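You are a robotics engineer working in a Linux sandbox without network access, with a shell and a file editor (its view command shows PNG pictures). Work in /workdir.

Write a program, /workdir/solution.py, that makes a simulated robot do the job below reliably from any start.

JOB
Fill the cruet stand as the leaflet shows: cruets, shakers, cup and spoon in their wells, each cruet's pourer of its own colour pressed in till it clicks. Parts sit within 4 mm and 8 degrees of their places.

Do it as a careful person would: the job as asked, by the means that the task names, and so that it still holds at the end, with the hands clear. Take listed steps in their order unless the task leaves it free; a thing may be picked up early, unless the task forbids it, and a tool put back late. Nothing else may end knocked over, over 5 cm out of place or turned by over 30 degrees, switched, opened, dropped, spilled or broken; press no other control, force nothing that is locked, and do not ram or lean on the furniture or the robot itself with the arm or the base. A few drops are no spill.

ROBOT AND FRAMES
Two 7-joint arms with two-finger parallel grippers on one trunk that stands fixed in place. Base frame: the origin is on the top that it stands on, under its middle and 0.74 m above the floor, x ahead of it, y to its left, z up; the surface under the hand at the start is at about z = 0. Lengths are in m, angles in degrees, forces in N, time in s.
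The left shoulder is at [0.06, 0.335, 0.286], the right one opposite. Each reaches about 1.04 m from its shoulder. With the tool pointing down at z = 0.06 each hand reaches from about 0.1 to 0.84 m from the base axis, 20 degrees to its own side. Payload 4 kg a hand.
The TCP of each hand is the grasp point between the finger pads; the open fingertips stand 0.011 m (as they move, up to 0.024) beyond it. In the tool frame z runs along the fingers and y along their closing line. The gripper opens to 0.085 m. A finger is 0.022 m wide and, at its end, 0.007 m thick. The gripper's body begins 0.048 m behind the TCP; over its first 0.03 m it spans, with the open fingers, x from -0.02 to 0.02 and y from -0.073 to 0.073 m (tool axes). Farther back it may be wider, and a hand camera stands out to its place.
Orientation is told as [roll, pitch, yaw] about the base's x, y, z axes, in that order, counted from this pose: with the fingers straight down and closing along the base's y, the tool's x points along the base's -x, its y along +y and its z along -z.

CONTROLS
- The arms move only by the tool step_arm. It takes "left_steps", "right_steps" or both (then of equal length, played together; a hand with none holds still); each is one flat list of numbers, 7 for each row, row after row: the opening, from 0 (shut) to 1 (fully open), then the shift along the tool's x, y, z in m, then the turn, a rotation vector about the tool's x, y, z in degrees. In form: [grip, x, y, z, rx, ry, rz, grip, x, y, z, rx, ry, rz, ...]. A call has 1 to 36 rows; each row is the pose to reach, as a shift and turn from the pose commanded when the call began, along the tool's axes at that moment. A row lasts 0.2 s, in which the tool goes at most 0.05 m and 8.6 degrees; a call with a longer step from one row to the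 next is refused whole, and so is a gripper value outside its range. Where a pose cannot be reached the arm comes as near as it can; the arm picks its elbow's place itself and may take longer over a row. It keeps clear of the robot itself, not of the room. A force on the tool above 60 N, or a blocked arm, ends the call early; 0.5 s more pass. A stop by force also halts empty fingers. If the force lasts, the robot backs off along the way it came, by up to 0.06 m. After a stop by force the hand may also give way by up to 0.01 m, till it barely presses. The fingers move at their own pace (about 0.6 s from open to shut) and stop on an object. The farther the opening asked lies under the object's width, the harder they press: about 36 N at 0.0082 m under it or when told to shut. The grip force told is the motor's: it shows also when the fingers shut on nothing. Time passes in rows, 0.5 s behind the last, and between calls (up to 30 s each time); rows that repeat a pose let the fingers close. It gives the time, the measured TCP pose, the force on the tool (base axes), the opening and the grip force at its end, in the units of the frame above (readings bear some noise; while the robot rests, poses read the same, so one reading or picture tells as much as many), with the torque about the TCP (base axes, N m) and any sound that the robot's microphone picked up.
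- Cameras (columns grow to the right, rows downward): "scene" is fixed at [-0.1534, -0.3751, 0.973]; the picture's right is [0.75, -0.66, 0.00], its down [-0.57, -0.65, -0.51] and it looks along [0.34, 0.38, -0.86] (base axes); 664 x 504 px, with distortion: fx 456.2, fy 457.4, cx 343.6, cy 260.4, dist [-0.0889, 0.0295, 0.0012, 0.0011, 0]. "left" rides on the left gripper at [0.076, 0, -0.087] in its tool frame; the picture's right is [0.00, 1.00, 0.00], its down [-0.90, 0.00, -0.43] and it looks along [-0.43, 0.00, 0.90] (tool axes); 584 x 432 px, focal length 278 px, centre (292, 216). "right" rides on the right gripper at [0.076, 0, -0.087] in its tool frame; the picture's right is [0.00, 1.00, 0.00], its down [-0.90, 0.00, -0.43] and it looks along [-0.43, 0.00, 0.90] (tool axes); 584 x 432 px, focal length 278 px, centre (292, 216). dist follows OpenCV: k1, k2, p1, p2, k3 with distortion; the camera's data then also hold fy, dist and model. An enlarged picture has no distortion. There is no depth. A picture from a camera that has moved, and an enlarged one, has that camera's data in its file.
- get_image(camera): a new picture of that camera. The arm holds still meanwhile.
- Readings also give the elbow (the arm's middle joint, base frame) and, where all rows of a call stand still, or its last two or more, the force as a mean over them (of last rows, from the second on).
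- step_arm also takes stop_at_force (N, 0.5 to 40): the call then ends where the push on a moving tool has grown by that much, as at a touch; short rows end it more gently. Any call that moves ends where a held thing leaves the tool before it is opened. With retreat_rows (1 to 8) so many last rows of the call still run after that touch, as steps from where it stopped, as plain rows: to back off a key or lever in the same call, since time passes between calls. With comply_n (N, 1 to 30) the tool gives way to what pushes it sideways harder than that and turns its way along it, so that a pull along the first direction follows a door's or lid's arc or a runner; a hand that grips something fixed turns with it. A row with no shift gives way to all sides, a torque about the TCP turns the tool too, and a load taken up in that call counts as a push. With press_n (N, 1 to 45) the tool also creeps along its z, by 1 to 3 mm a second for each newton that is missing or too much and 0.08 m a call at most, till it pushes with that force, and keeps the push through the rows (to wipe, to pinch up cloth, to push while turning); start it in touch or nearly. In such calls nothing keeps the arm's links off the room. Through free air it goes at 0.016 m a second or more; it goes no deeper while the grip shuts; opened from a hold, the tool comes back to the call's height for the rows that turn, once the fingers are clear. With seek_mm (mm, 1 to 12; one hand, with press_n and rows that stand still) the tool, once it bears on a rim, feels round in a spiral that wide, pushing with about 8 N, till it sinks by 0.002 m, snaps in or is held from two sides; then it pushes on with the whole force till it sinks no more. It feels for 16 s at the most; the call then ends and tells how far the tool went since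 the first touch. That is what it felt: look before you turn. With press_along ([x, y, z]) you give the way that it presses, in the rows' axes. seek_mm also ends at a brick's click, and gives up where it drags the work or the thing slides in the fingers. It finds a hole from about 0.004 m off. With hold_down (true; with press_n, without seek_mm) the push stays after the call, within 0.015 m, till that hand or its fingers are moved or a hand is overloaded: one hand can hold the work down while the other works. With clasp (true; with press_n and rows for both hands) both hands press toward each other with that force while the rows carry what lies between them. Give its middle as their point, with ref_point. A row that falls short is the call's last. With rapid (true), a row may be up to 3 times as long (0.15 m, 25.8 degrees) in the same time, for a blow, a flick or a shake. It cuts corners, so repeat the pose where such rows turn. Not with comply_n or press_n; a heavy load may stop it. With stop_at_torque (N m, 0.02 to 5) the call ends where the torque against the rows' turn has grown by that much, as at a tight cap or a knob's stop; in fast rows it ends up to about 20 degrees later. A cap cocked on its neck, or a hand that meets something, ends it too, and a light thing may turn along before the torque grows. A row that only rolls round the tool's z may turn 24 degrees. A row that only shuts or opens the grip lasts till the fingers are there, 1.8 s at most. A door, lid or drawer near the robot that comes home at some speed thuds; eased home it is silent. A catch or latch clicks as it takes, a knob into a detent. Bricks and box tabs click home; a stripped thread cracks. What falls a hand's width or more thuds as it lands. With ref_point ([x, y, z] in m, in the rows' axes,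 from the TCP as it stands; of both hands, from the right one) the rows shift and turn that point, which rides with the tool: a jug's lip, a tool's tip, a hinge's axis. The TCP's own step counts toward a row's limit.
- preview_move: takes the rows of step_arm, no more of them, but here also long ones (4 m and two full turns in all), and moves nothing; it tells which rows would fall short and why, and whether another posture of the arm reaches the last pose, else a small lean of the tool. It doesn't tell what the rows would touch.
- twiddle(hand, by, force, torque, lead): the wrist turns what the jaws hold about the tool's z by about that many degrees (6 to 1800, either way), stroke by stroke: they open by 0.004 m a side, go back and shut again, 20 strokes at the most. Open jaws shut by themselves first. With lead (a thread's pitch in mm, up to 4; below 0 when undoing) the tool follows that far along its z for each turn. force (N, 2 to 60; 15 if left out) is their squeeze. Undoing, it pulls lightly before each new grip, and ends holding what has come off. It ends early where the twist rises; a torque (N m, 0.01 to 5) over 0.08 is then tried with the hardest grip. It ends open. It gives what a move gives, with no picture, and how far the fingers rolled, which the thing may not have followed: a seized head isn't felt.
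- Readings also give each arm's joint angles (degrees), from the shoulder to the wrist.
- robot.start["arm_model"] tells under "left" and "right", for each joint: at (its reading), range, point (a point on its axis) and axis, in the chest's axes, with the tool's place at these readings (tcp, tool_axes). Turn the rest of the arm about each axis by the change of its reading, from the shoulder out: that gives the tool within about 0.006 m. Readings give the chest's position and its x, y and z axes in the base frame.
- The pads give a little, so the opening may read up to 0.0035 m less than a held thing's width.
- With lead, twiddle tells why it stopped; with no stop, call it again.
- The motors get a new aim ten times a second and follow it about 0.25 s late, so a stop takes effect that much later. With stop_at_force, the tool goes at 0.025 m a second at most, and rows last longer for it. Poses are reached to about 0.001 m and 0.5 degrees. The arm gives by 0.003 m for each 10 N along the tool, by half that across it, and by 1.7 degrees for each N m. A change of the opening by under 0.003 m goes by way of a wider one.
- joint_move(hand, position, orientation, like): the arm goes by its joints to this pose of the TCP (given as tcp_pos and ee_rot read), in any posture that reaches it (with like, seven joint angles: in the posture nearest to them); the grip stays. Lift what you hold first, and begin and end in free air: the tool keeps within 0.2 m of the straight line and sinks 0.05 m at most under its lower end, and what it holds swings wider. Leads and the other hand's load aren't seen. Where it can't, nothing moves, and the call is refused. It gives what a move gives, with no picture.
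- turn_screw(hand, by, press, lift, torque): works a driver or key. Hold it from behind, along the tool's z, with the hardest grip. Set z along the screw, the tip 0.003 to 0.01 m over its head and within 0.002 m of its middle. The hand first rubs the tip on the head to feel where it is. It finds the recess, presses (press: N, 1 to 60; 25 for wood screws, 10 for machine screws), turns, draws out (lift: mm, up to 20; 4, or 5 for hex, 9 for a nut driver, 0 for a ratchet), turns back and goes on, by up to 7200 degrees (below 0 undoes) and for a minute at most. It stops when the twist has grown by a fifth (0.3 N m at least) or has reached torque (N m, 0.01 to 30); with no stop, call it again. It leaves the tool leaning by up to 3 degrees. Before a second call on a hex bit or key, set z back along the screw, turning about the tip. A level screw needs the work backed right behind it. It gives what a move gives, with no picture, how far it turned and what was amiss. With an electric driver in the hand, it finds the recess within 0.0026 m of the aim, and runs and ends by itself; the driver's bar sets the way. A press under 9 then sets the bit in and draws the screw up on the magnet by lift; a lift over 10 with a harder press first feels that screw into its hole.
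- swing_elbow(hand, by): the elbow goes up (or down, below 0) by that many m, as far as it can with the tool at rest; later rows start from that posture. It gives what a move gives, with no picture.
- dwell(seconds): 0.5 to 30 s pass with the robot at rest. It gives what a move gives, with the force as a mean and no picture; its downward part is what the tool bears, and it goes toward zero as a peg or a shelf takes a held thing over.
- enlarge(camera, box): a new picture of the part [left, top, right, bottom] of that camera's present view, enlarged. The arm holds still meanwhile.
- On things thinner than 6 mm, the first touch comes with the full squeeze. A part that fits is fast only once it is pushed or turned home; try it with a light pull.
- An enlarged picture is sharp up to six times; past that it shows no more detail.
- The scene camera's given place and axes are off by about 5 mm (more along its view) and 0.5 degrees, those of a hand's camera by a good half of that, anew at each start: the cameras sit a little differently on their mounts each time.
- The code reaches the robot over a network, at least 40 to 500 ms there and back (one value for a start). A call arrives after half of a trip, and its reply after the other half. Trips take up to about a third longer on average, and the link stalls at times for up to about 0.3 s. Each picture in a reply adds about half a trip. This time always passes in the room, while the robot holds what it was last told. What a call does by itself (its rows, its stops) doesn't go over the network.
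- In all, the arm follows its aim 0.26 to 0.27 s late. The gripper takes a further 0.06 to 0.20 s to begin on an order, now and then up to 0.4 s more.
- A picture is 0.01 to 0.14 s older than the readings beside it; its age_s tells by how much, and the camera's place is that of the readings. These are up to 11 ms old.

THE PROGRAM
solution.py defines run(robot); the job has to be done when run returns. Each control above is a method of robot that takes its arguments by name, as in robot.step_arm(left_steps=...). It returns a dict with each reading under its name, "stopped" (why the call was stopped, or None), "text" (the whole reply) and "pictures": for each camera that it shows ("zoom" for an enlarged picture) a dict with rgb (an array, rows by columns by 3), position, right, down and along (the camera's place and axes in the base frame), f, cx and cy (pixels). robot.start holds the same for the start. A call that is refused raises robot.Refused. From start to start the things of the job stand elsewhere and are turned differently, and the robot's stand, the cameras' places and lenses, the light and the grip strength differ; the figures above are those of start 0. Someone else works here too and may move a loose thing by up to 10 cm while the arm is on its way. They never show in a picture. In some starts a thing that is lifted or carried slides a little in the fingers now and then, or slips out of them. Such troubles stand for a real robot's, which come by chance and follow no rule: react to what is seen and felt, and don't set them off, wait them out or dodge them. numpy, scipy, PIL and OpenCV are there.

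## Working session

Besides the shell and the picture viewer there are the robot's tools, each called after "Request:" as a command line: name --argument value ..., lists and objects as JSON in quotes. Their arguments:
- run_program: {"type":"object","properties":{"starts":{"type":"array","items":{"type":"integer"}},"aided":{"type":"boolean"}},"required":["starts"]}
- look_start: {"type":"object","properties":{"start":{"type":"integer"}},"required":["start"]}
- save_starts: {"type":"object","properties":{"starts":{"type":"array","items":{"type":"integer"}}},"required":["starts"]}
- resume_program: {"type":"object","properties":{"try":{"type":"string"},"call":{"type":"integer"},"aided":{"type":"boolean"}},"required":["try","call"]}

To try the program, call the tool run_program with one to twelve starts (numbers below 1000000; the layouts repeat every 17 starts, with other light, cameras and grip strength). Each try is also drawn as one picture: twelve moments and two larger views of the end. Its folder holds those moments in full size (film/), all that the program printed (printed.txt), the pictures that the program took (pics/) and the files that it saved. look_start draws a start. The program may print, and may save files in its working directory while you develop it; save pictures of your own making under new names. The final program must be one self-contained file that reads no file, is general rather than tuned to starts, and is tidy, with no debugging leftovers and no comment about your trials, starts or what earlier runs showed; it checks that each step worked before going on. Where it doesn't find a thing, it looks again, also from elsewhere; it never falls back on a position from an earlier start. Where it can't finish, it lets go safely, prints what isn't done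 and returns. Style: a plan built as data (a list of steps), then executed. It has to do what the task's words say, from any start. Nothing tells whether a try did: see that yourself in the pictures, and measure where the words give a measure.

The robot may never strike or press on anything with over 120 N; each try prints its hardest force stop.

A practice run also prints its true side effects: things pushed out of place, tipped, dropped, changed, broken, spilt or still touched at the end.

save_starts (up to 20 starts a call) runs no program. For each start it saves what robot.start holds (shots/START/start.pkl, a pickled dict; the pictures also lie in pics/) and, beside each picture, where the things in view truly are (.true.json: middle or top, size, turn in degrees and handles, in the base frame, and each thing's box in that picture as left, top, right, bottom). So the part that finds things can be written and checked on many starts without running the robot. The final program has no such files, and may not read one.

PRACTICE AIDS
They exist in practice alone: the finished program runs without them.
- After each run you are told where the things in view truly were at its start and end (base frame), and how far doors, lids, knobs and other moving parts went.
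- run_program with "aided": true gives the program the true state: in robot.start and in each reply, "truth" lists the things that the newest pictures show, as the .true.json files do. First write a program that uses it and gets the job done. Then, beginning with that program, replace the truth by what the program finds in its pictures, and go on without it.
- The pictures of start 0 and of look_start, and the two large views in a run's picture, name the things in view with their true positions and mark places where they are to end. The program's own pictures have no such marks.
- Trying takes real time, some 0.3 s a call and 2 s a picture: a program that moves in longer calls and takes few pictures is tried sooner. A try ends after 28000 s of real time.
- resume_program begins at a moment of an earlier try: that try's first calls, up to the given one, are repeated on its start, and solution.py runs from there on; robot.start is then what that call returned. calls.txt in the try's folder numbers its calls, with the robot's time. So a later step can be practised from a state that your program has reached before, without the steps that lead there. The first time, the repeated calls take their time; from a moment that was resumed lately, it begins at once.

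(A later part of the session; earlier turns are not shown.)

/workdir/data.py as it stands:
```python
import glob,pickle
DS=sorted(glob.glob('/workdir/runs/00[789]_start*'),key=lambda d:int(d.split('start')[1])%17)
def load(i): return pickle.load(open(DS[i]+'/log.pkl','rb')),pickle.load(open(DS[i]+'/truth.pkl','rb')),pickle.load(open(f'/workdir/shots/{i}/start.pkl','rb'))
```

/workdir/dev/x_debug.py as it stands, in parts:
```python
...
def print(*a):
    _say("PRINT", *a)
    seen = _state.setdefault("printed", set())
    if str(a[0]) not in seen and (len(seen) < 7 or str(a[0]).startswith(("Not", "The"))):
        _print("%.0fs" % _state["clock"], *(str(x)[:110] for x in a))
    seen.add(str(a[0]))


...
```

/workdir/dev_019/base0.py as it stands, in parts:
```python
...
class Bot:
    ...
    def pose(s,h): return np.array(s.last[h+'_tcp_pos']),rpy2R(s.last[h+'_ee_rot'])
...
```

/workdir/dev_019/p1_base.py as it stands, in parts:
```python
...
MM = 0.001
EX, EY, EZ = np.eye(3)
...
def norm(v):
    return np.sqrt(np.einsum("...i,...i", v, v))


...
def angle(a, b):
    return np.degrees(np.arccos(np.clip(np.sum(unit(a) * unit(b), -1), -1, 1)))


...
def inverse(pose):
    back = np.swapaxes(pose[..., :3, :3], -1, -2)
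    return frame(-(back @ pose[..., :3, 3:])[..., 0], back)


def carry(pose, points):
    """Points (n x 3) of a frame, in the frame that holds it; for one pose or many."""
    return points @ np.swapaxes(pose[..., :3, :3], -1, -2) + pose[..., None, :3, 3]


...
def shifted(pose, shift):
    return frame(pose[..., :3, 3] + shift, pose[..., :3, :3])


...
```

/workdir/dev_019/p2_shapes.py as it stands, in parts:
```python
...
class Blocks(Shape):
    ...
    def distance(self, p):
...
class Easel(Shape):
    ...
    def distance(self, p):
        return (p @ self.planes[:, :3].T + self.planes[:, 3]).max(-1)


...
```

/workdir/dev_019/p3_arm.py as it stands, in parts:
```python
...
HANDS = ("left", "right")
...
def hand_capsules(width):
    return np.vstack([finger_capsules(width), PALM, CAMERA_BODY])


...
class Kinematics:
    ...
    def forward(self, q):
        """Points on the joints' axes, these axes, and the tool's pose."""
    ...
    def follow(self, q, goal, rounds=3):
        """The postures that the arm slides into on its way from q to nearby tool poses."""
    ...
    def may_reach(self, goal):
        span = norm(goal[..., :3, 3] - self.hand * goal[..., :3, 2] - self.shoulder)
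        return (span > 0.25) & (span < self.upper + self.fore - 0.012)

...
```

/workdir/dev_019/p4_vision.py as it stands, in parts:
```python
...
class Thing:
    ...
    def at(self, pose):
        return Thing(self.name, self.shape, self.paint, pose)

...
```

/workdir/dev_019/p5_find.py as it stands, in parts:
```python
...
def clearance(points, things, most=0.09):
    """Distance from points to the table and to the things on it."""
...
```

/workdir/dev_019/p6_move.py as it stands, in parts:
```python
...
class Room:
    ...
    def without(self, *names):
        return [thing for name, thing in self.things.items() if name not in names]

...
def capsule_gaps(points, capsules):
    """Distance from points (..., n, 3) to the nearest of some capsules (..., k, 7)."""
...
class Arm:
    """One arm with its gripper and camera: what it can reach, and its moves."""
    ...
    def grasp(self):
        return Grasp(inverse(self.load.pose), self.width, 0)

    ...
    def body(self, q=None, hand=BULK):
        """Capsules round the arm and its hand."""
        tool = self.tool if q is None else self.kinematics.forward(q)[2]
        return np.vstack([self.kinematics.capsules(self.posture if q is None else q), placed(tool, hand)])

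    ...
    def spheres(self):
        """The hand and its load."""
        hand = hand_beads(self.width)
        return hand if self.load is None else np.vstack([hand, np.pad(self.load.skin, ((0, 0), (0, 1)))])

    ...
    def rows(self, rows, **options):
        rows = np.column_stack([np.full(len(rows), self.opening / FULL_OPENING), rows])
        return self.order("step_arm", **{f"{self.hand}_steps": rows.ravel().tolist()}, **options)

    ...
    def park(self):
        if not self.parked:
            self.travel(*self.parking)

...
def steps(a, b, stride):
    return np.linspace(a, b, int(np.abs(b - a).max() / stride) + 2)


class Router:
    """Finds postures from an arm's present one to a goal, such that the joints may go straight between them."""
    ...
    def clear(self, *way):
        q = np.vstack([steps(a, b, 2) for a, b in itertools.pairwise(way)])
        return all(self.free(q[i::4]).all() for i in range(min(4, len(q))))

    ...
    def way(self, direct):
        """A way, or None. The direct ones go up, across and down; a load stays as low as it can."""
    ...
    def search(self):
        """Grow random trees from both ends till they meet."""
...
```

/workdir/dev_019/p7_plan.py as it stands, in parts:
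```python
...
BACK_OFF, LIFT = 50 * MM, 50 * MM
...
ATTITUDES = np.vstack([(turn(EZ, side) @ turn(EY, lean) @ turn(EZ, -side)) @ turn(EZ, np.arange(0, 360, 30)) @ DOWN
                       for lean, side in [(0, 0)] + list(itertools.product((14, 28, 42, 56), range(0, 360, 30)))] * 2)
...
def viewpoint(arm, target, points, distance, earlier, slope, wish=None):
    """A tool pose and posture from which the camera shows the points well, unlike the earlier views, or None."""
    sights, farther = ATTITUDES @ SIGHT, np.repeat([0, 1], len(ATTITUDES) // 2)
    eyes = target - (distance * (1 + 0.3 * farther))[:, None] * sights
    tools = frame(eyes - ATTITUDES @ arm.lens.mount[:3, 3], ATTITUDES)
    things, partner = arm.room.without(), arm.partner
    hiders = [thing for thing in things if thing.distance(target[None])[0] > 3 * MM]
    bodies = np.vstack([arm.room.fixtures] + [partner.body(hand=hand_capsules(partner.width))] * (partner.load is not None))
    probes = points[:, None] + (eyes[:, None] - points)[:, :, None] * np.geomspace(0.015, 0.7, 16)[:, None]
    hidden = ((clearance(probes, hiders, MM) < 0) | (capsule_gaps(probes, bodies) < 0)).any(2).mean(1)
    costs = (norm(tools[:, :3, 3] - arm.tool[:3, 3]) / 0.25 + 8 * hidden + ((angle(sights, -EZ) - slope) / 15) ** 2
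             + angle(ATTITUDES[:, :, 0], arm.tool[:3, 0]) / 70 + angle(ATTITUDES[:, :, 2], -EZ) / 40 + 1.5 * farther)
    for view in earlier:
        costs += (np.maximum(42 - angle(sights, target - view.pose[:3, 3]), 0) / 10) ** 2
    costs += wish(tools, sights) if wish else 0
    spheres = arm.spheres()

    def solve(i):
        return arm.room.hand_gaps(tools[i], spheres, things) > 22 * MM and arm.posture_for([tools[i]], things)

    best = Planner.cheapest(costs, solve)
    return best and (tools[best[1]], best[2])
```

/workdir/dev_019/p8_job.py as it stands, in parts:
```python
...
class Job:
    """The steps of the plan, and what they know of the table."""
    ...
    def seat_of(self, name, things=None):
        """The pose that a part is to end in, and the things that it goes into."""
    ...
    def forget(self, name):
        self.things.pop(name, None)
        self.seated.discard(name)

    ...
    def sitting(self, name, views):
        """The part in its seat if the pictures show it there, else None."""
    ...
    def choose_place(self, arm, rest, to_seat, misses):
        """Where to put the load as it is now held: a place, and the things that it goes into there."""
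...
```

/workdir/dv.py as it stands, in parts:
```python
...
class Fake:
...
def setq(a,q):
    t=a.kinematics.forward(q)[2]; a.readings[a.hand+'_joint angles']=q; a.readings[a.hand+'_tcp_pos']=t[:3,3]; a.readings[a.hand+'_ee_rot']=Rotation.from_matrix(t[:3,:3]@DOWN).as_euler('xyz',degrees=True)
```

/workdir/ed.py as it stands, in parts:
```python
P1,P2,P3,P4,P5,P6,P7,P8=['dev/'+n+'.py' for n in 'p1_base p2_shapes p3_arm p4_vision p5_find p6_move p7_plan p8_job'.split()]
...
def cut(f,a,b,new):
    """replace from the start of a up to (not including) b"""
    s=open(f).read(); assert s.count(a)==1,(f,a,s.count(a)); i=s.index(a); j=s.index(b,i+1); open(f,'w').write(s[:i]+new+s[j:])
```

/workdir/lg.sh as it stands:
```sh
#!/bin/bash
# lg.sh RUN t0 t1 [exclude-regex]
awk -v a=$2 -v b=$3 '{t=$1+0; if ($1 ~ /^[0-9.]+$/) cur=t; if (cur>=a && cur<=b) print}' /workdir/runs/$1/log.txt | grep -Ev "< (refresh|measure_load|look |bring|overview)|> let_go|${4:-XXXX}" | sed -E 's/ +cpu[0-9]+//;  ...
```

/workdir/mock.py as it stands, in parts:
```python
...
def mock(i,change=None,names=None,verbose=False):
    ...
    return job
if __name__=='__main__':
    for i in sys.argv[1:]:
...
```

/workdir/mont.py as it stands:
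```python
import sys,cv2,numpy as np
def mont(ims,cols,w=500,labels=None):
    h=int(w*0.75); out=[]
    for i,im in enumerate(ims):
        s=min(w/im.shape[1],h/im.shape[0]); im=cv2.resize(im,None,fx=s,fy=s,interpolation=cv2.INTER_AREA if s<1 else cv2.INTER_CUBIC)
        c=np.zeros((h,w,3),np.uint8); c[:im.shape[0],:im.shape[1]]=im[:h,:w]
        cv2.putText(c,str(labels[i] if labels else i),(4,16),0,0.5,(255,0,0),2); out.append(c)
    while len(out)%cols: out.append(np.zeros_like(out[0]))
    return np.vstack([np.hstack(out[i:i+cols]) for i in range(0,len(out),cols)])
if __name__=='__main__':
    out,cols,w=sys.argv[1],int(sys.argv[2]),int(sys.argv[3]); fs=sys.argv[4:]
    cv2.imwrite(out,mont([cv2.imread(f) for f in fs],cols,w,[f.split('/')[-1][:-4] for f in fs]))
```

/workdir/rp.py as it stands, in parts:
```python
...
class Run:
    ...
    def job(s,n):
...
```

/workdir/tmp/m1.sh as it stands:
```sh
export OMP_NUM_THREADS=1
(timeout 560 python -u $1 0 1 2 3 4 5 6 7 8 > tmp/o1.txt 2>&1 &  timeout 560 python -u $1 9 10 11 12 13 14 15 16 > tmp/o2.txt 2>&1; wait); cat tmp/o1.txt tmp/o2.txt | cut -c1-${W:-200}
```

```bash
cd /workdir && for s in 35 36 37 38 41 42 44 46 47 49 50; do echo "== $s $(grep -c '> adjust spoon' runs/019_start$s/log.txt) adj-spoon, $(grep -c '> turn_label' runs/019_start$s/log.txt) labels, $(grep -c '> press_home' runs/019_start$s/log.txt) press, $(grep -c '> hand_over' runs/019_start$s/log.txt) handover; $(grep 'FINAL spoon' runs/019_start$s/log.txt) maxerr $(grep FINAL runs/019_start$s/log.txt | awk '{print $(NF-2)}' | sort -n | tail -1)"; grep -E "sitting spoon" runs/019_start$s/log.txt | sed -E 's/.*err/err/; s/ +cpu.*//' | tr '\n' '|' | cut -c1-400; echo; done; W=200 bash lg.sh 019_start35 1380 1900 "support|call .*step_arm|check_stand|search|polish|close_on"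 | head -50
```

```text
== 35 2 adj-spoon, 2 labels, 0 press, 0 handover; 2120.3 FINAL spoon 2.2 0 0.0 maxerr 2.2
err[-0.6 -1.  -3.1] tilt 86/5 yaw 4/2.0|err[-0.6 -1.  -3.1] tilt 86/5 yaw 4/2.0|1614.4    < sitting spoon = None|err[0.3 0.1 0.1] tilt 85/5 yaw 2/2.0|err[0.3 0.1 0.1] tilt 85/5 yaw 2/2.0|err[-0.2  0.8 -0.3] tilt 90/0 yaw 2/2.0|err[-0.2  0.8 -0.3] tilt 90/0 yaw 2/2.0|err[-0.6  0.3 -0.6] tilt 89/0 yaw 2/2.0|

== 36 1 adj-spoon, 2 labels, 0 press, 0 handover; 1892.4 FINAL spoon 2.8 1 0.0 maxerr 2.8
1756.6    < sitting spoon = None|err[ 0.  -0.5 -0.4] tilt 85/5 yaw -179/-179.0|err[ 0.  -0.5 -0.4] tilt 85/5 yaw -179/-179.0|err[ 0.3 -0.8 -0.9] tilt 89/1 yaw -179/-179.0|err[ 0.3 -0.8 -0.9] tilt 89/1 yaw -179/-179.0|err[ 0.7 -0.4 -0.9] tilt 89/1 yaw -179/-179.0|

== 37 2 adj-spoon, 1 labels, 0 press, 0 handover; 1879.7 FINAL spoon 2.8 1 0.0 maxerr 2.8
err[ 0.4 -0.1 -0. ] tilt 85/5 yaw -87/-86.0|err[ 0.4 -0.1 -0. ] tilt 85/5 yaw -87/-86.0|err[ 0.1  0.3 -0.4] tilt 85/5 yaw -85/-86.0|err[ 0.1  0.3 -0.4] tilt 85/5 yaw -85/-86.0|err[ 1.  -0.3 -0.3] tilt 89/1 yaw -86/-86.0|err[ 1.  -0.3 -0.3] tilt 89/1 yaw -86/-86.0|err[ 0.6  0.1 -0.8] tilt 89/1 yaw -86/-86.0|

== 38 1 adj-spoon, 2 labels, 0 press, 0 handover; 2460.0 FINAL spoon 3.7 5 0.0 maxerr 746.4
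err[ 1.1 -0.3 -0.2] tilt 85/5 yaw -90/-90.0|err[ 1.1 -0.3 -0.2] tilt 85/5 yaw -90/-90.0|

== 41 1 adj-spoon, 1 labels, 0 press, 0 handover; 1766.3 FINAL spoon 2.8 1 0.0 maxerr 2.8
err[ 0.3 -0.1 -0.2] tilt 85/5 yaw -90/-90.0|err[ 0.3 -0.1 -0.2] tilt 85/5 yaw -90/-90.0|err[-0.1  0.2 -0.9] tilt 89/1 yaw -89/-90.0|err[-0.1  0.2 -0.9] tilt 89/1 yaw -89/-90.0|err[ 0.  -0.  -0.8] tilt 89/1 yaw -90/-90.0|

== 42 1 adj-spoon, 4 labels, 0 press, 0 handover; 2414.4 FINAL spoon 2.4 1 0.0 maxerr 461.8
err[-0.2 -0.9 -0.1] tilt 85/5 yaw 171/171.0|err[-0.2 -0.9 -0.1] tilt 85/5 yaw 171/171.0|err[ 0.6 -0.6 -0.8] tilt 89/1 yaw 171/171.0|err[ 0.6 -0.6 -0.8] tilt 89/1 yaw 171/171.0|err[ 0.3 -0.7 -0.4] tilt 89/1 yaw 170/171.0|err[ 0.3 -0.6 -0.8] tilt 89/1 yaw 170/171.0|err[ 0.2 -0.6 -0.6] tilt 89/1 yaw 171/171.0|

== 44 1 adj-spoon, 0 labels, 0 press, 0 handover; 1771.0 FINAL spoon 2.1 0 0.0 maxerr 2.5
err[-0.5 -0.4 -0.1] tilt 85/5 yaw -172/-172.0|err[-0.5 -0.4 -0.1] tilt 85/5 yaw -172/-172.0|err[ 0.4 -1.  -0.4] tilt 90/0 yaw -172/-172.0|err[ 0.4 -1.  -0.4] tilt 90/0 yaw -172/-172.0|err[ 0.1 -1.  -0.3] tilt 89/0 yaw -172/-172.0|

== 46 1 adj-spoon, 2 labels, 0 press, 0 handover; 1586.5 FINAL spoon 2.3 0 0.0 maxerr 2.3
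err[ 0.6  0.2 -0. ] tilt 85/5 yaw -91/-90.0|err[ 0.6  0.2 -0. ] tilt 85/5 yaw -91/-90.0|err[ 1.1 -0.1 -0.8] tilt 90/0 yaw -90/-90.0|err[ 1.1 -0.1 -0.8] tilt 90/0 yaw -90/-90.0|err[ 0.8  0.3 -0. ] tilt 90/0 yaw -90/-90.0|

== 47 1 adj-spoon, 1 labels, 0 press, 1 handover; 1443.5 FINAL spoon 2.2 0 0.0 maxerr 2.2
err[ 0.3  0.2 -0.4] tilt 85/5 yaw -94/-94.0|err[ 0.3  0.2 -0.4] tilt 85/5 yaw -94/-94.0|err[ 0.8 -0.2 -1. ] tilt 90/0 yaw -94/-94.0|err[ 0.8 -0.2 -1. ] tilt 90/0 yaw -94/-94.0|err[ 0.6 -0.3 -0.8] tilt 90/0 yaw -94/-94.0|

== 49 1 adj-spoon, 2 labels, 0 press, 0 handover; 1732.0 FINAL spoon 2.6 1 0.0 maxerr 2.6
err[-0.3  0.8 -0.1] tilt 85/5 yaw 73/74.0|err[-0.3  0.8 -0.1] tilt 85/5 yaw 73/74.0|err[-0.8 -0.2 -0.4] tilt 89/1 yaw 73/74.0|err[-0.8 -0.2 -0.4] tilt 89/1 yaw 73/74.0|err[-0.5 -0.6 -0.3] tilt 89/1 yaw 74/74.0|

== 50 0 adj-spoon, 0 labels, 0 press, 0 handover; 1726.3 FINAL spoon 2.0 0 0.0 maxerr 2.0
err[-0.3  0.9 -0.6] tilt 90/0 yaw -20/-20.0|err[-0.3  0.9 -0.6] tilt 90/0 yaw -20/-20.0|err[ 0.4  1.  -0.5] tilt 90/0 yaw -20/-20.0|

1389.0 load v191 best 0.00 moved [0.5 0. -0.6] 0.7deg w13.9 spoon@[380. -320. 69.] err[-0. -0.8 -0.1] tilt 8/81 yaw -30/-30.0 
1389.0 > lower right P[347. -377. 18.] 0
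1396.6 < lower = True
1401.5 < put = False
1401.5 > bring spoon False
1401.5 > look spoon
1426.8 < way spoon@[378. -319. 16.] err[-0.5 -0.5 0.3] tilt 9/82 yaw -29/-29.0 = Pick(left c9.4 slant30 w14 z81 restNone)
1426.8 > grip spoon@[378. -319. 16.] err[-0.5 -0.5 0.3] tilt 9/82 yaw -29/-29.0 Pick(left c9.4 slant30 w14 z81 restNone) [v192,v193,v194,v195]
1467.1 > put left None
1467.1 < choose_place left = [Place(c2.9 [252. -128. 14.] yaw2),[stand]]
1502.3 load v201 best 0.00 moved [-0.3 1.2 1.1] 1.8deg w14.1 spoon@[252. -120. 130.] err[-0.2 0.9 0.5] tilt 90/0 yaw 0/-1.0 
1502.3 > lower left P[252. -129. 14.] 0.02
1518.3 < lower = True
1523.3 < put = True
1523.3 > bring spoon False
1523.3 > look spoon
1551.6 < sitting spoon = spoon@[250. -118. 77.] err[-0.6 -1. -3.1] tilt 86/5 yaw 4/2.0
1551.6 < sitting spoon = spoon@[250. -118. 77.] err[-0.6 -1. -3.1] tilt 86/5 yaw 4/2.0
1551.6 > adjust spoon@[250. -118. 77.] err[-0.6 -1. -3.1] tilt 86/5 yaw 4/2.0 . . [v202,v203,v204,v205]
1551.6 > grip spoon@[250. -118. 77.] err[-0.6 -1. -3.1] tilt 86/5 yaw 4/2.0 Pick(left c3.5 slant30 w14 z81 restNone) [v202,v203,v204,v205]
1595.1 < straighten spoon@[250. -118. 77.] err[-0.6 -1. -3.1] tilt 86/5 yaw 4/2.0 = True
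1595.1 > bring spoon False
1595.1 > look spoon
1614.4 < sitting spoon = None
1614.4 find_part [v207,v208,v209,v210] [0.15,spoon@[357. -192. 8.] err[106. -75.2 -71.5] tilt 5/5 yaw 95/2.0]
1634.2 find_part [v207..v212] [0.15,spoon@[327. -184. 6.] err[76.1 -67. -73.5] tilt 31/5 yaw 93/2.0]
1647.2 find_part [v209..v214] [0.09,spoon@[334. -182. 30.] err[83.1 -64.5 -50.3] tilt 154/5 yaw -74/2.0]
1647.2 > overview
1694.9 find_part [v215..v222] [0.18,spoon@[597. 517. 3.] err[346.2 634.1 -77.4] tilt 11/5 yaw 90/2.0]
 spoon@[597. 517. 3.] err[346.2 634.1 -77.4] tilt 11/5 yaw 90/2.0
1711.7 find_part [v223,v224,v225,v226] [0.00,spoon@[440. 515. 20.] err[188.8 632. -60.4] tilt 12/5 yaw -77/2.0]
1725.3 find_part [v223..v228] [0.23,spoon@[529. 522. 3.] err[278.3 639.3 -77.4] tilt 11/5 yaw 85/2.0]
1736.0 find_part [v225..v230] [0.27,spoon@[518. 523. 13.] err[266.8 640.3 -67.3] tilt 66/5 yaw 80/2.0]
1736.0 < way spoon@[518. 523. 13.] err[266.8 640.3 -67.3] tilt 66/5 yaw 80/2.0 = None
1736.0 > clear_round [spoon@[252. -121. 79.] err[1.1 -4.4 -1. ] tilt 90/5 yaw 2/2.0,spoon@[518. 523. 13.] err[266.8 640.3 -67.3] tilt 66/5 yaw 80/2.0]
1736.0 < clear_round = False
1736.0 PRINT no way to take the spoon
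1736.0 > free_hands
1744.2 > bring spoon False
1744.2 > look spoon
1764.8 find_part [v231,v232,v233,v234] [0.08,spoon@[693. 520. 6.] err[442. 636.6 -73.7] tilt 5/5 yaw -114/2.0]
1771.4 find_part [v231..v236] [0.17,spoon@[413. 583. 6.] err[161.7 700.2 -73.6] tilt 179/5 yaw -2/2.0]
1785.6 find_part [v233..v238] [0.18,spoon@[585. 522. 3.] err[333.9 639. -77.1] tilt 8/5 yaw -88/2.0]
1785.6 > overview
1837.7 find_part [v239..v246] [0.20,spoon@[679. -693. 14.] err[428. -575.7 -65.9] tilt 174/5 yaw 97/2.0]
 spoon@[679. -693. 14.] err[428. -575.7 -65.9] tilt 174/5 yaw 97/2.0
1859.3 find_part [v247,v248,v249,v250] [0.18,spoon@[586. -698. 4.] err[335.2 -581. -76.4] tilt 6/5 yaw 89/2.0]
1869.9 find_part [v247..v252] [0.12,spoon@[688. -682. 61.] err[437.3 -564.5 -18.6] tilt 82/5 yaw -16/2.0]
1897.5 find_part [v249..v254] [0.13,spoon@[698. -701. 0.] err[446.9 -584.5 -79.9] tilt 13/5 yaw -92/2.0]
1897.5 > overview
```

```bash
cd /workdir && python rp.py 019_start35 203 205 206 208 210 209; sed -n 130,230p dev/p4_vision.py
```

```text
    def project(self, points):
        seen = local(self.pose, points)
        return self.middle + self.f * seen[..., :2] / np.maximum(seen[..., 2:], 1e-3)

    def sees(self, points, things=()):
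        """Which points lie in the open part of the picture with none of the things before them."""
        if not len(points):
            return np.zeros(0, bool)
        free = sample(self.range, self.project(points)) > np.abs(local(self.pose, points)[:, 2])
        rays = unit(self.pose[:3, 3] - points)
        if things:
            offsets = np.array([thing.centre for thing in things])[:, None] - points
            reaches, tops = np.transpose([(thing.shape.reach, thing.high[2]) for thing in things])[..., None]
            middles = np.sum(offsets * rays, -1)
            halves = np.sqrt(np.maximum(reaches ** 2 - np.sum(offsets ** 2, -1) + middles ** 2, 0))
            tests = (halves > 0) & (middles + halves > 2 * MM) & ((points[:, 2] < tops) | (rays[:, 2] < 0))
            for thing, middle, half, test in zip(things, middles, halves, tests):
                if (test := test & free).any():
                    near, far = np.maximum(middle - half, 1.5 * MM)[test, None], (middle + half)[test, None]
                    probes = points[test, None] + (near * (far / near) ** np.linspace(0, 1, 24))[..., None] * rays[test, None]
                    free[test] = ~thing.shape.contains(local(thing.pose, probes)).any(1)
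        return free

    def outline(self, thing, others=()):
        """The thing's edges that show here: places, pixels, outward directions and pixels per metre."""
        edges = moved(thing.pose, thing.shape.outline(local(thing.pose, self.pose[:3, 3])))
        edges = edges[self.sees(edges[:, 0], [thing, *others])]
        pixels = self.project(edges[:, 0])
        along, outward = (self.project(edges[:, 0] + 1e-4 * edges[:, i]) - pixels for i in (1, 2))
        normals = unit(along[:, ::-1] * [1, -1])
        normals *= np.where(np.sum(normals * outward, 1) < 0, -1, 1)[:, None]
        return edges[:, 0], pixels, normals, self.f / local(self.pose, edges[:, 0])[:, 2]

    def edge_near(self, pixels, normals, reach):
        """How far along each normal the best edge lies (pixels), and how clear it is (0 to 1)."""
        steps = np.linspace(-1.2, 1.2, 19)
        middles = pixels[:, None] + (steps * reach[:, None])[..., None] * normals[:, None]
        half = (np.maximum(reach * 0.1, 0.9)[:, None] * normals)[:, None]
        strength = norm(sample(self.features, middles + half) - sample(self.features, middles - half))
        before, here, after = strength[:, :-2], strength[:, 1:-1], strength[:, 2:]
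        worth = (here >= before) * (here >= after) * here / (here + 12) * np.exp(-steps[1:-1] ** 2)
        best = worth.argmax(1)
        before, here, after, worth = (v[np.arange(len(best)), best] for v in (before, here, after, worth))
        between_steps = np.clip((after - before) / (4 * here - 2 * before - 2 * after + 1e-6), -0.5, 0.5)
        return (steps[best + 1] + between_steps * (steps[1] - steps[0])) * reach, (worth > 0) * here / (here + 8)


def fit(thing, views, freedom, reaches, others=(), lens=None):
    """The thing moved till its edges meet those in the pictures.

    freedom holds one shift and turn (base axes, about the thing's centre) in each column, as large as
    is likely. The edges are sought within each of the reaches in turn. A given lens is adjusted too.
    """
    lens_freedom = np.array([4 * MM] * 3 + [0.01] * 3 + [0.01]) if lens else np.zeros(0)
    gone = np.zeros(freedom.shape[1] + len(lens_freedom))
    for reach in reaches:
        rates, misses, weights, scales = [], [], [], []
        for view in views:
            places, pixels, normals, density = view.outline(thing, others)
            if not len(places):
                continue
            span = np.maximum(reach * density, 1.5)
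            miss, clear = view.edge_near(pixels, normals, span)
            radial = np.sum(normals * (pixels - view.middle), 1)
            slope = np.column_stack([normals, -radial / view.f]) * density[:, None]
            pull = slope @ view.pose[:3, :3].T
            rate = np.hstack([pull, np.cross(places - thing.centre, pull)]) @ freedom
            if lens:
                own = np.column_stack([-slope, -np.cross(local(view.pose, places), slope), radial])
                rate = np.hstack([rate, own * lens_freedom * (view.lens is lens)])
            rates.append(rate), misses.append(miss), scales.append(0.3 * span)
            weights.append(clear / (1.0 + (0.3 * span) ** 2))
        if not rates:
            break
        rates, misses, weights, scales = map(np.concatenate, (rates, misses, weights, scales))
        step = np.zeros(len(gone))
        for softness in (3, 1.5, 1, 1):
            trust = weights / (1 + ((misses - rates @ step) / (softness * scales)) ** 2) ** 2
            step = np.linalg.solve((rates.T * trust) @ rates + np.eye(len(gone)), (rates.T * trust) @ misses - gone)
        gone += step
        twist = freedom @ step[:freedom.shape[1]]
        thing = thing.spun(from_vector(twist[3:]), twist[:3])
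        if lens:
            change = step[freedom.shape[1]:] * lens_freedom
            lens.mount = lens.mount @ frame(change[:3], from_vector(change[3:6]))
            lens.stretch *= 1 + change[6]
    return thing


def leeway(shift, lift, tilt, yaw):
    """A freedom for fit: sideways and upward in mm, tilting and turning in degrees."""
    return np.diag([shift * MM, shift * MM, lift * MM, *np.radians([tilt, tilt, yaw])])
```

View /workdir/tmp/m.png

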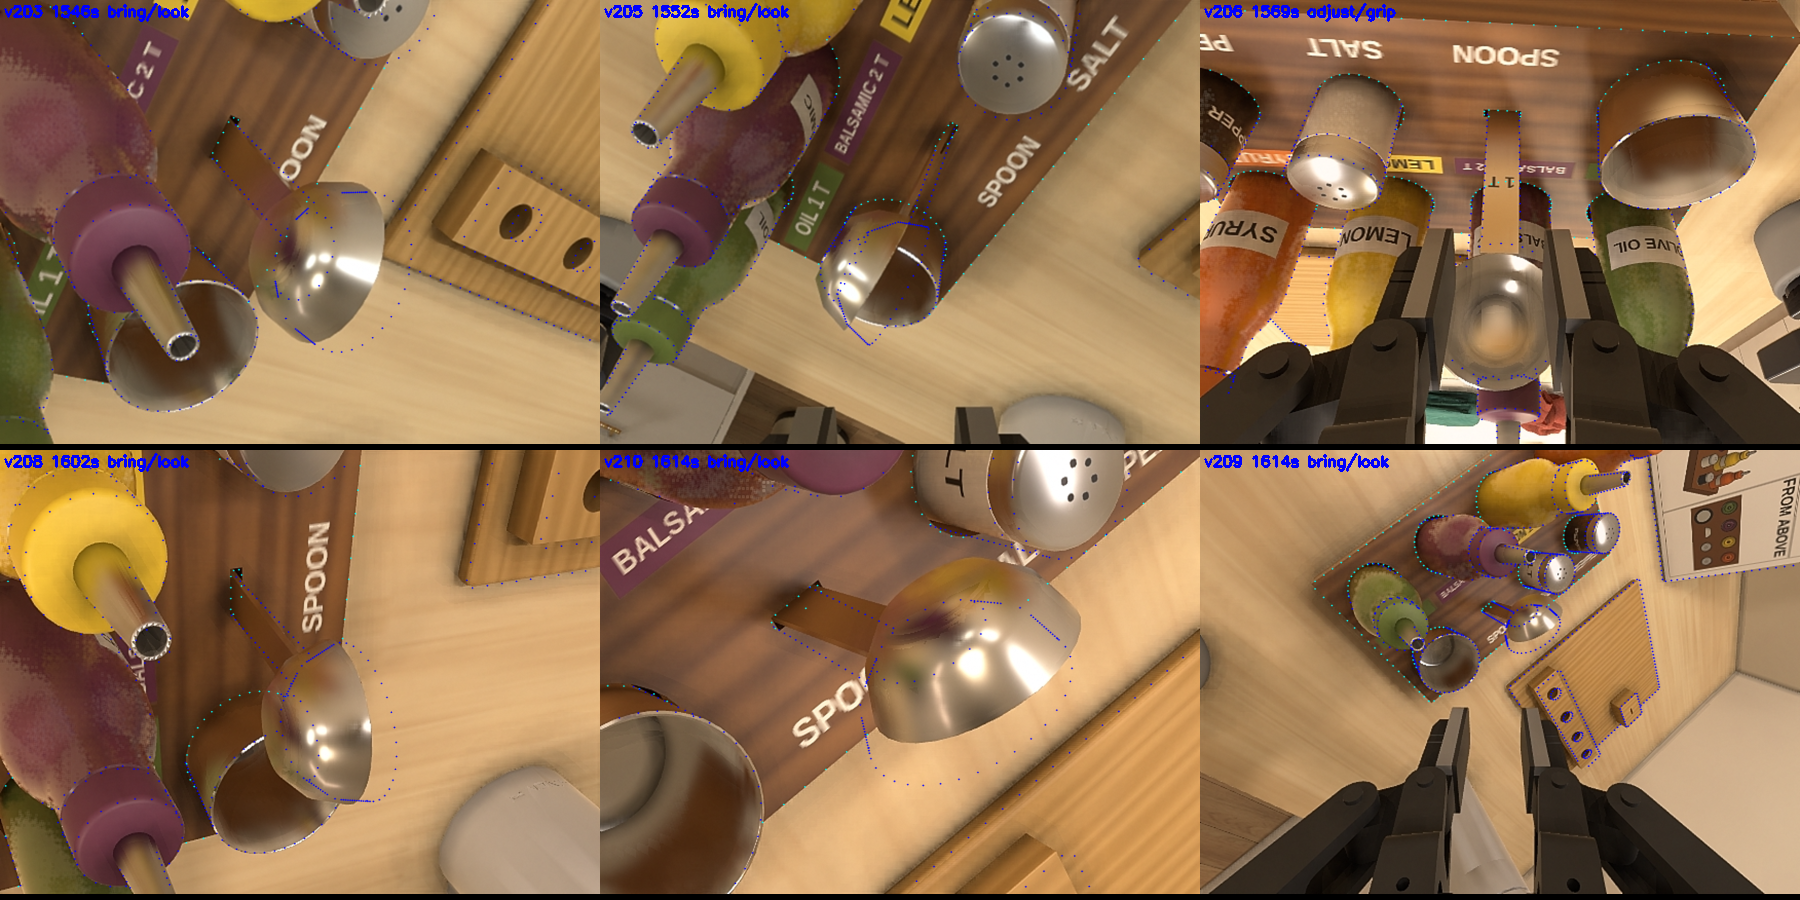

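```bash
cd /workdir && cat > t39.py <<'E'
import glob,re,collections,numpy as np
true,false,sit=collections.defaultdict(list),collections.defaultdict(list),collections.defaultdict(list)
for d in sorted(glob.glob('runs/019_start*')):
    for l in open(d+'/log.txt'):
        m=re.search(r'(polish|find_part) \[(v\d+),v\d+,v\d+,(v\d+)\] \[([\d.]+),([a-z ]+)@\[[^\]]*\] err\[([^\]]*)\]',l)
        if m:
            e=np.linalg.norm([float(x) for x in m.group(6).split()]); k=m.group(5).split()[-1]
            if e<3: true[k].append((float(m.group(4)),d[-2:],m.group(2)))
            elif e>25: false[k].append(float(m.group(4)))
        m=re.search(r'support ([a-z ]+)@\[[^\]]*\] err\[([^\]]*)\].*\] ([\d.]+)$',l)
        if m and 'stand' in l: sit['stand'].append(float(m.group(3)))
for k in true: print(k,len(true[k]),sorted(true[k])[:5],'median',np.median([t[0] for t in true[k]]),'false',sorted(false[k])[-4:])
print(np.percentile(sit['stand'],[0,2,10,50]))
E
python t39.py; grep -h "may have been moved" -B2 runs/019_start*/log.txt | grep -E "support|PRINT" | sed -E 's/ +/ /g; s/tilt.*yaw [^ ]+//' | cut -c1-130; grep -c "sitting.*None" runs/019_start*/log.txt | tr '\n' ' '
```

```text
cruet 58 [(0.38, '44', 'v25'), (0.43, '35', 'v25'), (0.43, '36', 'v33'), (0.43, '50', 'v26'), (0.44, '34', 'v14')] median 0.495 false [0.04, 0.07, 0.24, 0.24]
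pourer 61 [(0.4, '38', 'v161'), (0.43, '38', 'v165'), (0.44, '38', 'v132'), (0.44, '38', 'v169'), (0.44, '38', 'v181')] median 0.51 false [0.0, 0.01, 0.01]
shaker 30 [(0.39, '42', 'v143'), (0.4, '37', 'v150'), (0.4, '50', 'v138'), (0.42, '38', 'v218'), (0.42, '44', 'v115')] median 0.475 false [0.01, 0.02, 0.03]
cup 76 [(0.27, '42', 'v161'), (0.28, '42', 'v161'), (0.3, '42', 'v355'), (0.3, '42', 'v355'), (0.31, '42', 'v245')] median 0.34 false [0.07, 0.1, 0.11, 0.26]
spoon 20 [(0.48, '46', 'v173'), (0.49, '36', 'v202'), (0.51, '46', 'v14'), (0.54, '50', 'v178'), (0.55, '38', 'v238')] median 0.58 false [0.13, 0.14, 0.15, 0.18]
[0.09 0.19 0.31 0.42]
 261.2 support lemon cruet@[140. 165. 22.] err[0.1 0.2 0.2]  [v33] 0.10
 261.2 support lemon cruet@[140. 165. 22.] err[0.1 0.2 0.2]  [v29,v30,v31,v32] 0.54
 261.2 PRINT the lemon cruet may have been moved
1104.5 support pepper shaker@[436. 175. 46.] err[ 93.8 -10.2 -0.5]  [v159] 0.01
1104.5 support pepper shaker@[436. 175. 46.] err[ 93.8 -10.2 -0.5]  [v155,v156,v157,v158] 0.44
1104.5 PRINT the pepper shaker may have been moved
1508.7 support spoon@[ 380. -239. 16.] err[ 0.2 -0.6 -0.4]  [v208] 0.09
1508.7 support spoon@[ 380. -239. 16.] err[ 0.2 -0.6 -0.4]  [v204,v205,v206,v207] 0.56
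1508.7 PRINT the spoon may have been moved
1800.5 support salt shaker@[381. 281. 29.] err[0.6 0.6 0.2]  [v207] 0.18
1800.5 support salt shaker@[381. 281. 29.] err[0.6 0.6 0.2]  [v203,v204,v205,v206] 0.53
1800.5 PRINT the salt shaker may have been moved
1389.5 support spoon@[ 381. -201. 16.] err[0.3 0.4 0. ]  [v158] 0.22
1389.5 support spoon@[ 381. -201. 16.] err[0.3 0.4 0. ]  [v154,v155,v156,v157] 0.61
1389.5 PRINT the spoon may have been moved
1214.7 support pepper shaker@[380. 240. 29.] err[-0.6 0.7 -1.1]  [v150] 0.16
1214.7 support pepper shaker@[380. 240. 29.] err[-0.6 0.7 -1.1]  [v146,v147,v148,v149] 0.51
1214.7 PRINT the pepper shaker may have been moved
runs/019_start34/log.txt:0 runs/019_start35/log.txt:1 runs/019_start36/log.txt:1 runs/019_start37/log.txt:0 runs/019_start38/log.txt:0 runs/019_start41/log.txt:0 runs/019_start42/log.txt:0 runs/019_start44/log.txt:0 runs/019_start46/log.txt:0 runs/019_start47/log.txt:0 runs/019_start49/log.txt:0 runs/019_start50/log.txt:0 
```

```bash
cd /workdir && cat > t40.py <<'E'
from rp import *
R=Run('019_start38'); j=R.job(136); a=j.arms[1]; print(a.kinematics.limits.T)
p=j.things['green pourer']; goal,mates=j.seat_of(p.name)
w=j.planner.way(p,goal,mates); print(w.cost,w.posture,a.posture)
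tool=shifted(p.pose@w.grasp.tool,EZ*LIFT); setq(a,a.kinematics.follow(a.posture,tool,6)); a.load=p.at(inverse(w.grasp.tool)); j.forget(p.name); a.readings['right_width']=w.grasp.width
pl,_=j.choose_place(a,None,True,0); print(pl.cost,pl.posture,a.posture)
t=time.time(); way=Router(a,pl.posture).way(True); print(time.time()-t,len(way))
for q in way: print(np.round(q),np.round(a.kinematics.forward(q)[2][:3,3]*1e3))
R=Run('019_start44'); 
for n in (183,184,185,186): print(n,R.recs[n]['hand'],R.recs[n]['readings']['right_joint angles'],R.recs[n]['readings']['right_tcp_pos'])
E
python t40.py; grep -h "< search = \[" runs/019_start*/log.txt | awk '{n=gsub(/\./,"."); print n-1}' | sort -n | uniq -c | awk '{printf "%s:%s ",$2,$1}'; grep -h "< search = None  cpu" runs/019_start*/log.txt | grep -v "cpu0" | wc -l
```

```text
[[-175. -126. -175.    2. -175.    6. -175.]
 [ 175.  126.  175.  145.  175.  117.  175.]]
12.382875800034348 [-14.4   24.77   0.02 131.71  34.56  27.64 -19.61] [-14.3  24.7   0.  131.8  34.9  27.6 -19.8]
7.285404515939219 [ -50.92  -88.25 -107.51   94.09   23.81   39.44 -119.14] [-16.92  24.5    0.   131.54  34.81  27.43 -17.31]
2.2066524028778076 5
[-17.  25.   0. 132.  35.  27. -17.] [ 330. -496.   83.]
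[  4. -63. -64.  42.  60.   9. -91.] [-636.  -18.  877.]
[-10. -75. -85.  96.  35.  48. -75.] [ 10. 160. 483.]
[-12. -89. -87. 107.  33.  35. -69.] [ 56. 162. 402.]
[ -51.  -88. -108.   94.   24.   39. -119.] [336. 158. 193.]
183 right [77.6, 24.4, -33.8, 98.4, 40.9, 76.6, -5.6] [0.1202, 0.081, 0.2502]
184 right [76.5, 43.5, -2.4, 63.8, 7.1, 100.1, 10.7] [0.1851, 0.1017, 0.2246]
185 right [67.3, 36.3, -0.4, 64.4, -1.6, 93.3, -7.4] [0.2345, 0.1206, 0.2669]
186 right [67.3, 36.3, -0.4, 64.4, -1.6, 93.3, -7.4] [0.2345, 0.1206, 0.2669]
0
```

```bash
cd /workdir && grep -h "< search .*= \[\." runs/019_start*/log.txt | sed -E 's/.*= \[//; s/\].*//' | awk -F, '{print NF}' | sort -n | uniq -c | awk '{printf "%s:%s ",$2,$1}'; echo; sed -n 1,102p dev/p1_base.py | grep -nE "^def |^[A-Z]" | cut -c1-150; sed -n '/^def between/,/^$/p' dev/p1_base.py
```

```text
3:24 4:10 5:23 6:23 7:21 8:13 9:13 10:3 11:2 12:5 13:6 14:8 15:4 16:5 17:4 18:1 19:3 21:3 24:3 30:1 
15:MM = 0.001
16:EX, EY, EZ = np.eye(3)
17:SKEW = np.cross(np.eye(3)[:, None], np.eye(3)).transpose(0, 2, 1)
22:def norm(v):
26:def unit(v):
31:def turn(axis, degrees):
38:def from_vector(v):
42:def to_vector(rotation):
46:def angle(a, b):
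50:def wrap(degrees):
54:def frame(position=(0, 0, 0), rotation=np.eye(3)):
62:def flat(x, y, yaw=0.0, z=0.0):
66:def heading(pose):
70:def inverse(pose):
75:def carry(pose, points):
80:def local(pose, points):
84:def shifted(pose, shift):
88:def between(a, b, share):
95:def apart(a, b):
100:def grid(*axes):
def between(a, b, share):
    """Poses on the straight way from a to b."""
    share = np.asarray(share, float)[:, None]
    spin = to_vector(b[:3, :3] @ a[:3, :3].T)
    return frame(a[:3, 3] + share * (b[:3, 3] - a[:3, 3]), from_vector(share * spin) @ a[:3, :3])
```

```bash
cd /workdir && python - <<'E'
from ed import *
# lighter viewpoint search
cut(P7,"    things, partner = arm.room.without(), arm.partner\n    hiders","    spheres = arm.spheres()\n",'''    things, partner = arm.room.without(), arm.partner
    hiders = [thing for thing in things if thing.distance(target[None])[0] > 3 * MM]
    bodies = np.vstack([arm.room.fixtures] + [partner.body(hand=hand_capsules(partner.width))] * (partner.load is not None))
    costs = (norm(tools[:, :3, 3] - arm.tool[:3, 3]) / 0.25 + ((angle(sights, -EZ) - slope) / 15) ** 2 + 1.5 * farther
             + angle(ATTITUDES[:, :, 0], arm.tool[:3, 0]) / 70 + angle(ATTITUDES[:, :, 2], -EZ) / 40)
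    for view in earlier:
        costs += (np.maximum(42 - angle(sights, target - view.pose[:3, 3]), 0) / 10) ** 2
    costs += wish(tools, sights) if wish else 0
    costs[~arm.kinematics.may_reach(tools)] = np.inf
    for batch in np.array_split(np.flatnonzero(np.isfinite(costs)), 16):
        probes = points[:, None] + (eyes[batch, None] - points)[:, :, None] * np.geomspace(0.015, 0.7, 16)[:, None]
        costs[batch] += 8 * ((clearance(probes, hiders, MM) < 0) | (capsule_gaps(probes, bodies) < 0)).any(2).mean(1)
''')
E
cat ed.py; sed -n '/^def viewpoint/,$p' dev/p7_plan.py; cat > t41.py <<'E'
"""collect router cases from the mock"""
import mock,dv
from dv import *
cases=[]
tr=Arm.travel
def travel(s,tool,posture):
    if tool is not s.parking[0] and s.partner.load is None: s.partner.park()
    cases.append(dict(layout=cur,hand=s.hand,goal=posture,readings={k:v for k,v in s.readings.items() if k.startswith(HANDS)},things={n:t.pose for n,t in s.room.things.items()},bounds=s.room.bounds.copy(),unseen=s.room.unseen_height,
      loads={a.hand:(a.load.name,a.load.pose) for a in (s,s.partner) if a.load is not None}))
    tr(s,tool,posture)
Arm.travel=travel
for i in sys.argv[1:]:
    cur=int(i); cases.clear(); mock.mock(cur); pickle.dump(cases,open('tmp/routes%d.pkl'%cur,'wb'))
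E
W=60 bash tmp/m1.sh t41.py | tr '\n' ';'
```

```text
P1,P2,P3,P4,P5,P6,P7,P8=['dev/'+n+'.py' for n in 'p1_base p2_shapes p3_arm p4_vision p5_find p6_move p7_plan p8_job'.split()]
XD='dev/x_debug.py'
def sub(f,a,b,n=1):
    s=open(f).read(); assert s.count(a)>=1,(f,a); assert n==0 or s.count(a)==1,('many',f,a); open(f,'w').write(s.replace(a,b))
def cut(f,a,b,new):
    """replace from the start of a up to (not including) b"""
    s=open(f).read(); assert s.count(a)==1,(f,a,s.count(a)); i=s.index(a); j=s.index(b,i+1); open(f,'w').write(s[:i]+new+s[j:])
def viewpoint(arm, target, points, distance, earlier, slope, wish=None):
    """A tool pose and posture from which the camera shows the points well, unlike the earlier views, or None."""
    sights, farther = ATTITUDES @ SIGHT, np.repeat([0, 1], len(ATTITUDES) // 2)
    eyes = target - (distance * (1 + 0.3 * farther))[:, None] * sights
    tools = frame(eyes - ATTITUDES @ arm.lens.mount[:3, 3], ATTITUDES)
    things, partner = arm.room.without(), arm.partner
    hiders = [thing for thing in things if thing.distance(target[None])[0] > 3 * MM]
    bodies = np.vstack([arm.room.fixtures] + [partner.body(hand=hand_capsules(partner.width))] * (partner.load is not None))
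    costs = (norm(tools[:, :3, 3] - arm.tool[:3, 3]) / 0.25 + ((angle(sights, -EZ) - slope) / 15) ** 2 + 1.5 * farther
             + angle(ATTITUDES[:, :, 0], arm.tool[:3, 0]) / 70 + angle(ATTITUDES[:, :, 2], -EZ) / 40)
    for view in earlier:
        costs += (np.maximum(42 - angle(sights, target - view.pose[:3, 3]), 0) / 10) ** 2
    costs += wish(tools, sights) if wish else 0
    costs[~arm.kinematics.may_reach(tools)] = np.inf
    for batch in np.array_split(np.flatnonzero(np.isfinite(costs)), 16):
        probes = points[:, None] + (eyes[batch, None] - points)[:, :, None] * np.geomspace(0.015, 0.7, 16)[:, None]
        costs[batch] += 8 * ((clearance(probes, hiders, MM) < 0) | (capsule_gaps(probes, bodies) < 0)).any(2).mean(1)
    spheres = arm.spheres()

    def solve(i):
        return arm.room.hand_gaps(tools[i], spheres, things) > 22 * MM and arm.posture_for([tools[i]], things)

    best = Planner.cheapest(costs, solve)
    return best and (tools[best[1]], best[2])
0 sim1205 cpu48 watch 55/70  adj:bal10 adj:lem8 spo:r90/45 a;1 sim1372 cpu36 watch 60/67  bal>rest:l125/44 adj:bal180 adj;2 sim1356 cpu26 watch 58/76  adj:oil8 adj:lem27 pep>rest:l11;3 sim1372 cpu71 watch 53/72  spo>rest:r90/14 adj:oil38 yel>r;4 sim1481 cpu37 watch 54/70  bal>rest:l125/44 adj:bal25 sal>;5 sim1281 cpu31 watch 54/74  adj:syr17 pep>rest:l90/35 spo:r;6 sim1229 cpu31 watch 55/77  bal>rest:l90/44 adj:oil75 spo:r;7 sim1340 cpu33 watch 57/66  sal>rest:r45/35 bal>rest:l90/44;8 sim1175 cpu28 watch 56/70  nowatch:syr adj:syr15 spo:r60/4;9 sim1172 cpu35 watch 58/68  adj:bal25 pep>rest:l90/35 spo:r;10 sim1302 cpu44 watch 58/70  adj:bal12 adj:syr13 spo>rest:r;11 sim1353 cpu35 watch 57/71  lem>rest:l90/44 adj:oil20 adj:;12 sim1368 cpu42 watch 56/77  spo>rest:l75/14 oil>rest:l90/4;13 sim1309 cpu29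 watch 56/68  lem>rest:l90/44 adj:lem20 spo>;14 sim1399 cpu28 watch 58/71  lem>rest:l90/44 sal>rest:l135/;15 sim1166 cpu21 watch 60/75  adj:lem60 adj:syr6 spo:l45/14 ;16 sim1404 cpu30 watch 53/77  lem>rest:l90/44 adj:lem15 pep>;
```

```bash
cd /workdir && cat > t42.py <<'E'
"""router benchmark"""
import warnings; warnings.simplefilter('ignore')
from dv import *
import dv
def jobs(i):
    S=pickle.load(open(f'/workdir/shots/{i}/start.pkl','rb')); j=Job(Fake(S)); al={t.name:t for t in j.furniture}|j.parts
    for c in pickle.load(open('tmp/routes%d.pkl'%i,'rb')):
        j.readings.update(c['readings']); j.things.clear(); j.things.update({k:al[k].at(p) for k,p in c['things'].items()}); j.room.bounds=c['bounds']; j.room.unseen_height=c['unseen']
        for a in j.arms: a.load=al[c['loads'][a.hand][0]].at(c['loads'][a.hand][1]) if a.hand in c['loads'] else None
        yield j.arms[HANDS.index(c['hand'])],c['goal']
if __name__=='__main__':
    used=[0]; se=Router.search
    def search(s,*a): used[0]=1; return se(s,*a)
    Router.search=search; rows=[]
    for i in map(int,sys.argv[1:]):
        for n,(a,g) in enumerate(jobs(i)):
            used[0]=0; t=time.time(); way=Router(a,g).way(True); dt=time.time()-t
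            if not way: rows.append((i,n,a.load is not None,1,0,0,0,0,dt,1,0)); print('FAIL',i,n,a.hand,a.load and a.load.name,np.round(a.posture),np.round(g)); continue
            q=np.vstack([steps(x,y,3) for x,y in itertools.pairwise(way)]+[[g]]); T=a.kinematics.forward(q)[2]
            z=T[:,2,3] if a.load is None else carry(T,a.load.skin)[...,2].min(1)
            rows.append((i,n,a.load is not None,used[0],z.max(),T[:,0,3].min(),np.abs(np.diff(way,axis=0)).max(1,initial=0).sum()/20+1.2*len(way),len(way),dt,0,z.mean()))
    pickle.dump(rows,open('tmp/rb%s.pkl'%sys.argv[1],'wb'))
E
cat > t43.py <<'E'
import pickle,numpy as np
np.set_printoptions(precision=2,suppress=True,linewidth=160)
r=np.array(pickle.load(open('tmp/rb0.pkl','rb'))+pickle.load(open('tmp/rb9.pkl','rb')),float)
for ld in (0,1):
    a=r[r[:,2]==ld]; ok=a[a[:,9]==0]
    print('load',ld,'n',len(a),'rrt',a[:,3].sum(),'fail',a[:,9].sum(),'zmax',np.percentile(ok[:,4],[50,75,90,98,100]),'xmin',np.percentile(ok[:,5],[0,1,5]),'sim/layout %.0f'%(ok[:,6].sum()/17),'maxnodes',ok[:,7].max(),'cpu/layout %.1f max %.1f'%(a[:,8].sum()/17,a[:,8].max()))
E
bash tmp/m1.sh t42.py; python t43.py
```

```text
FAIL 0 96 right None [ 140.   85.   53.   99.   31.   56. -137.] [-65. -15. -41.  72. -19.  95.  17.]
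FAIL 5 84 right None [-42. -66. -94.  65. -24. 103.  56.] [ -93.  -16. -127.  116.    0.   48.   84.]
FAIL 9 85 left pepper shaker [150. -28. 148. 129.  -2.  28. -88.] [ 135.   72.   47.   93.   22.   67. -129.]
load 0 n 1803 rrt 115.0 fail 2.0 zmax [0.31 0.56 0.56 0.6  1.23] xmin [-0.76 -0.18  0.13] sim/layout 701 maxnodes 12.0 cpu/layout 2.9 max 3.4
load 1 n 234 rrt 29.0 fail 1.0 zmax [0.17 0.21 0.28 0.4  0.9 ] xmin [-0.56 -0.36  0.13] sim/layout 127 maxnodes 17.0 cpu/layout 1.4 max 3.4
```

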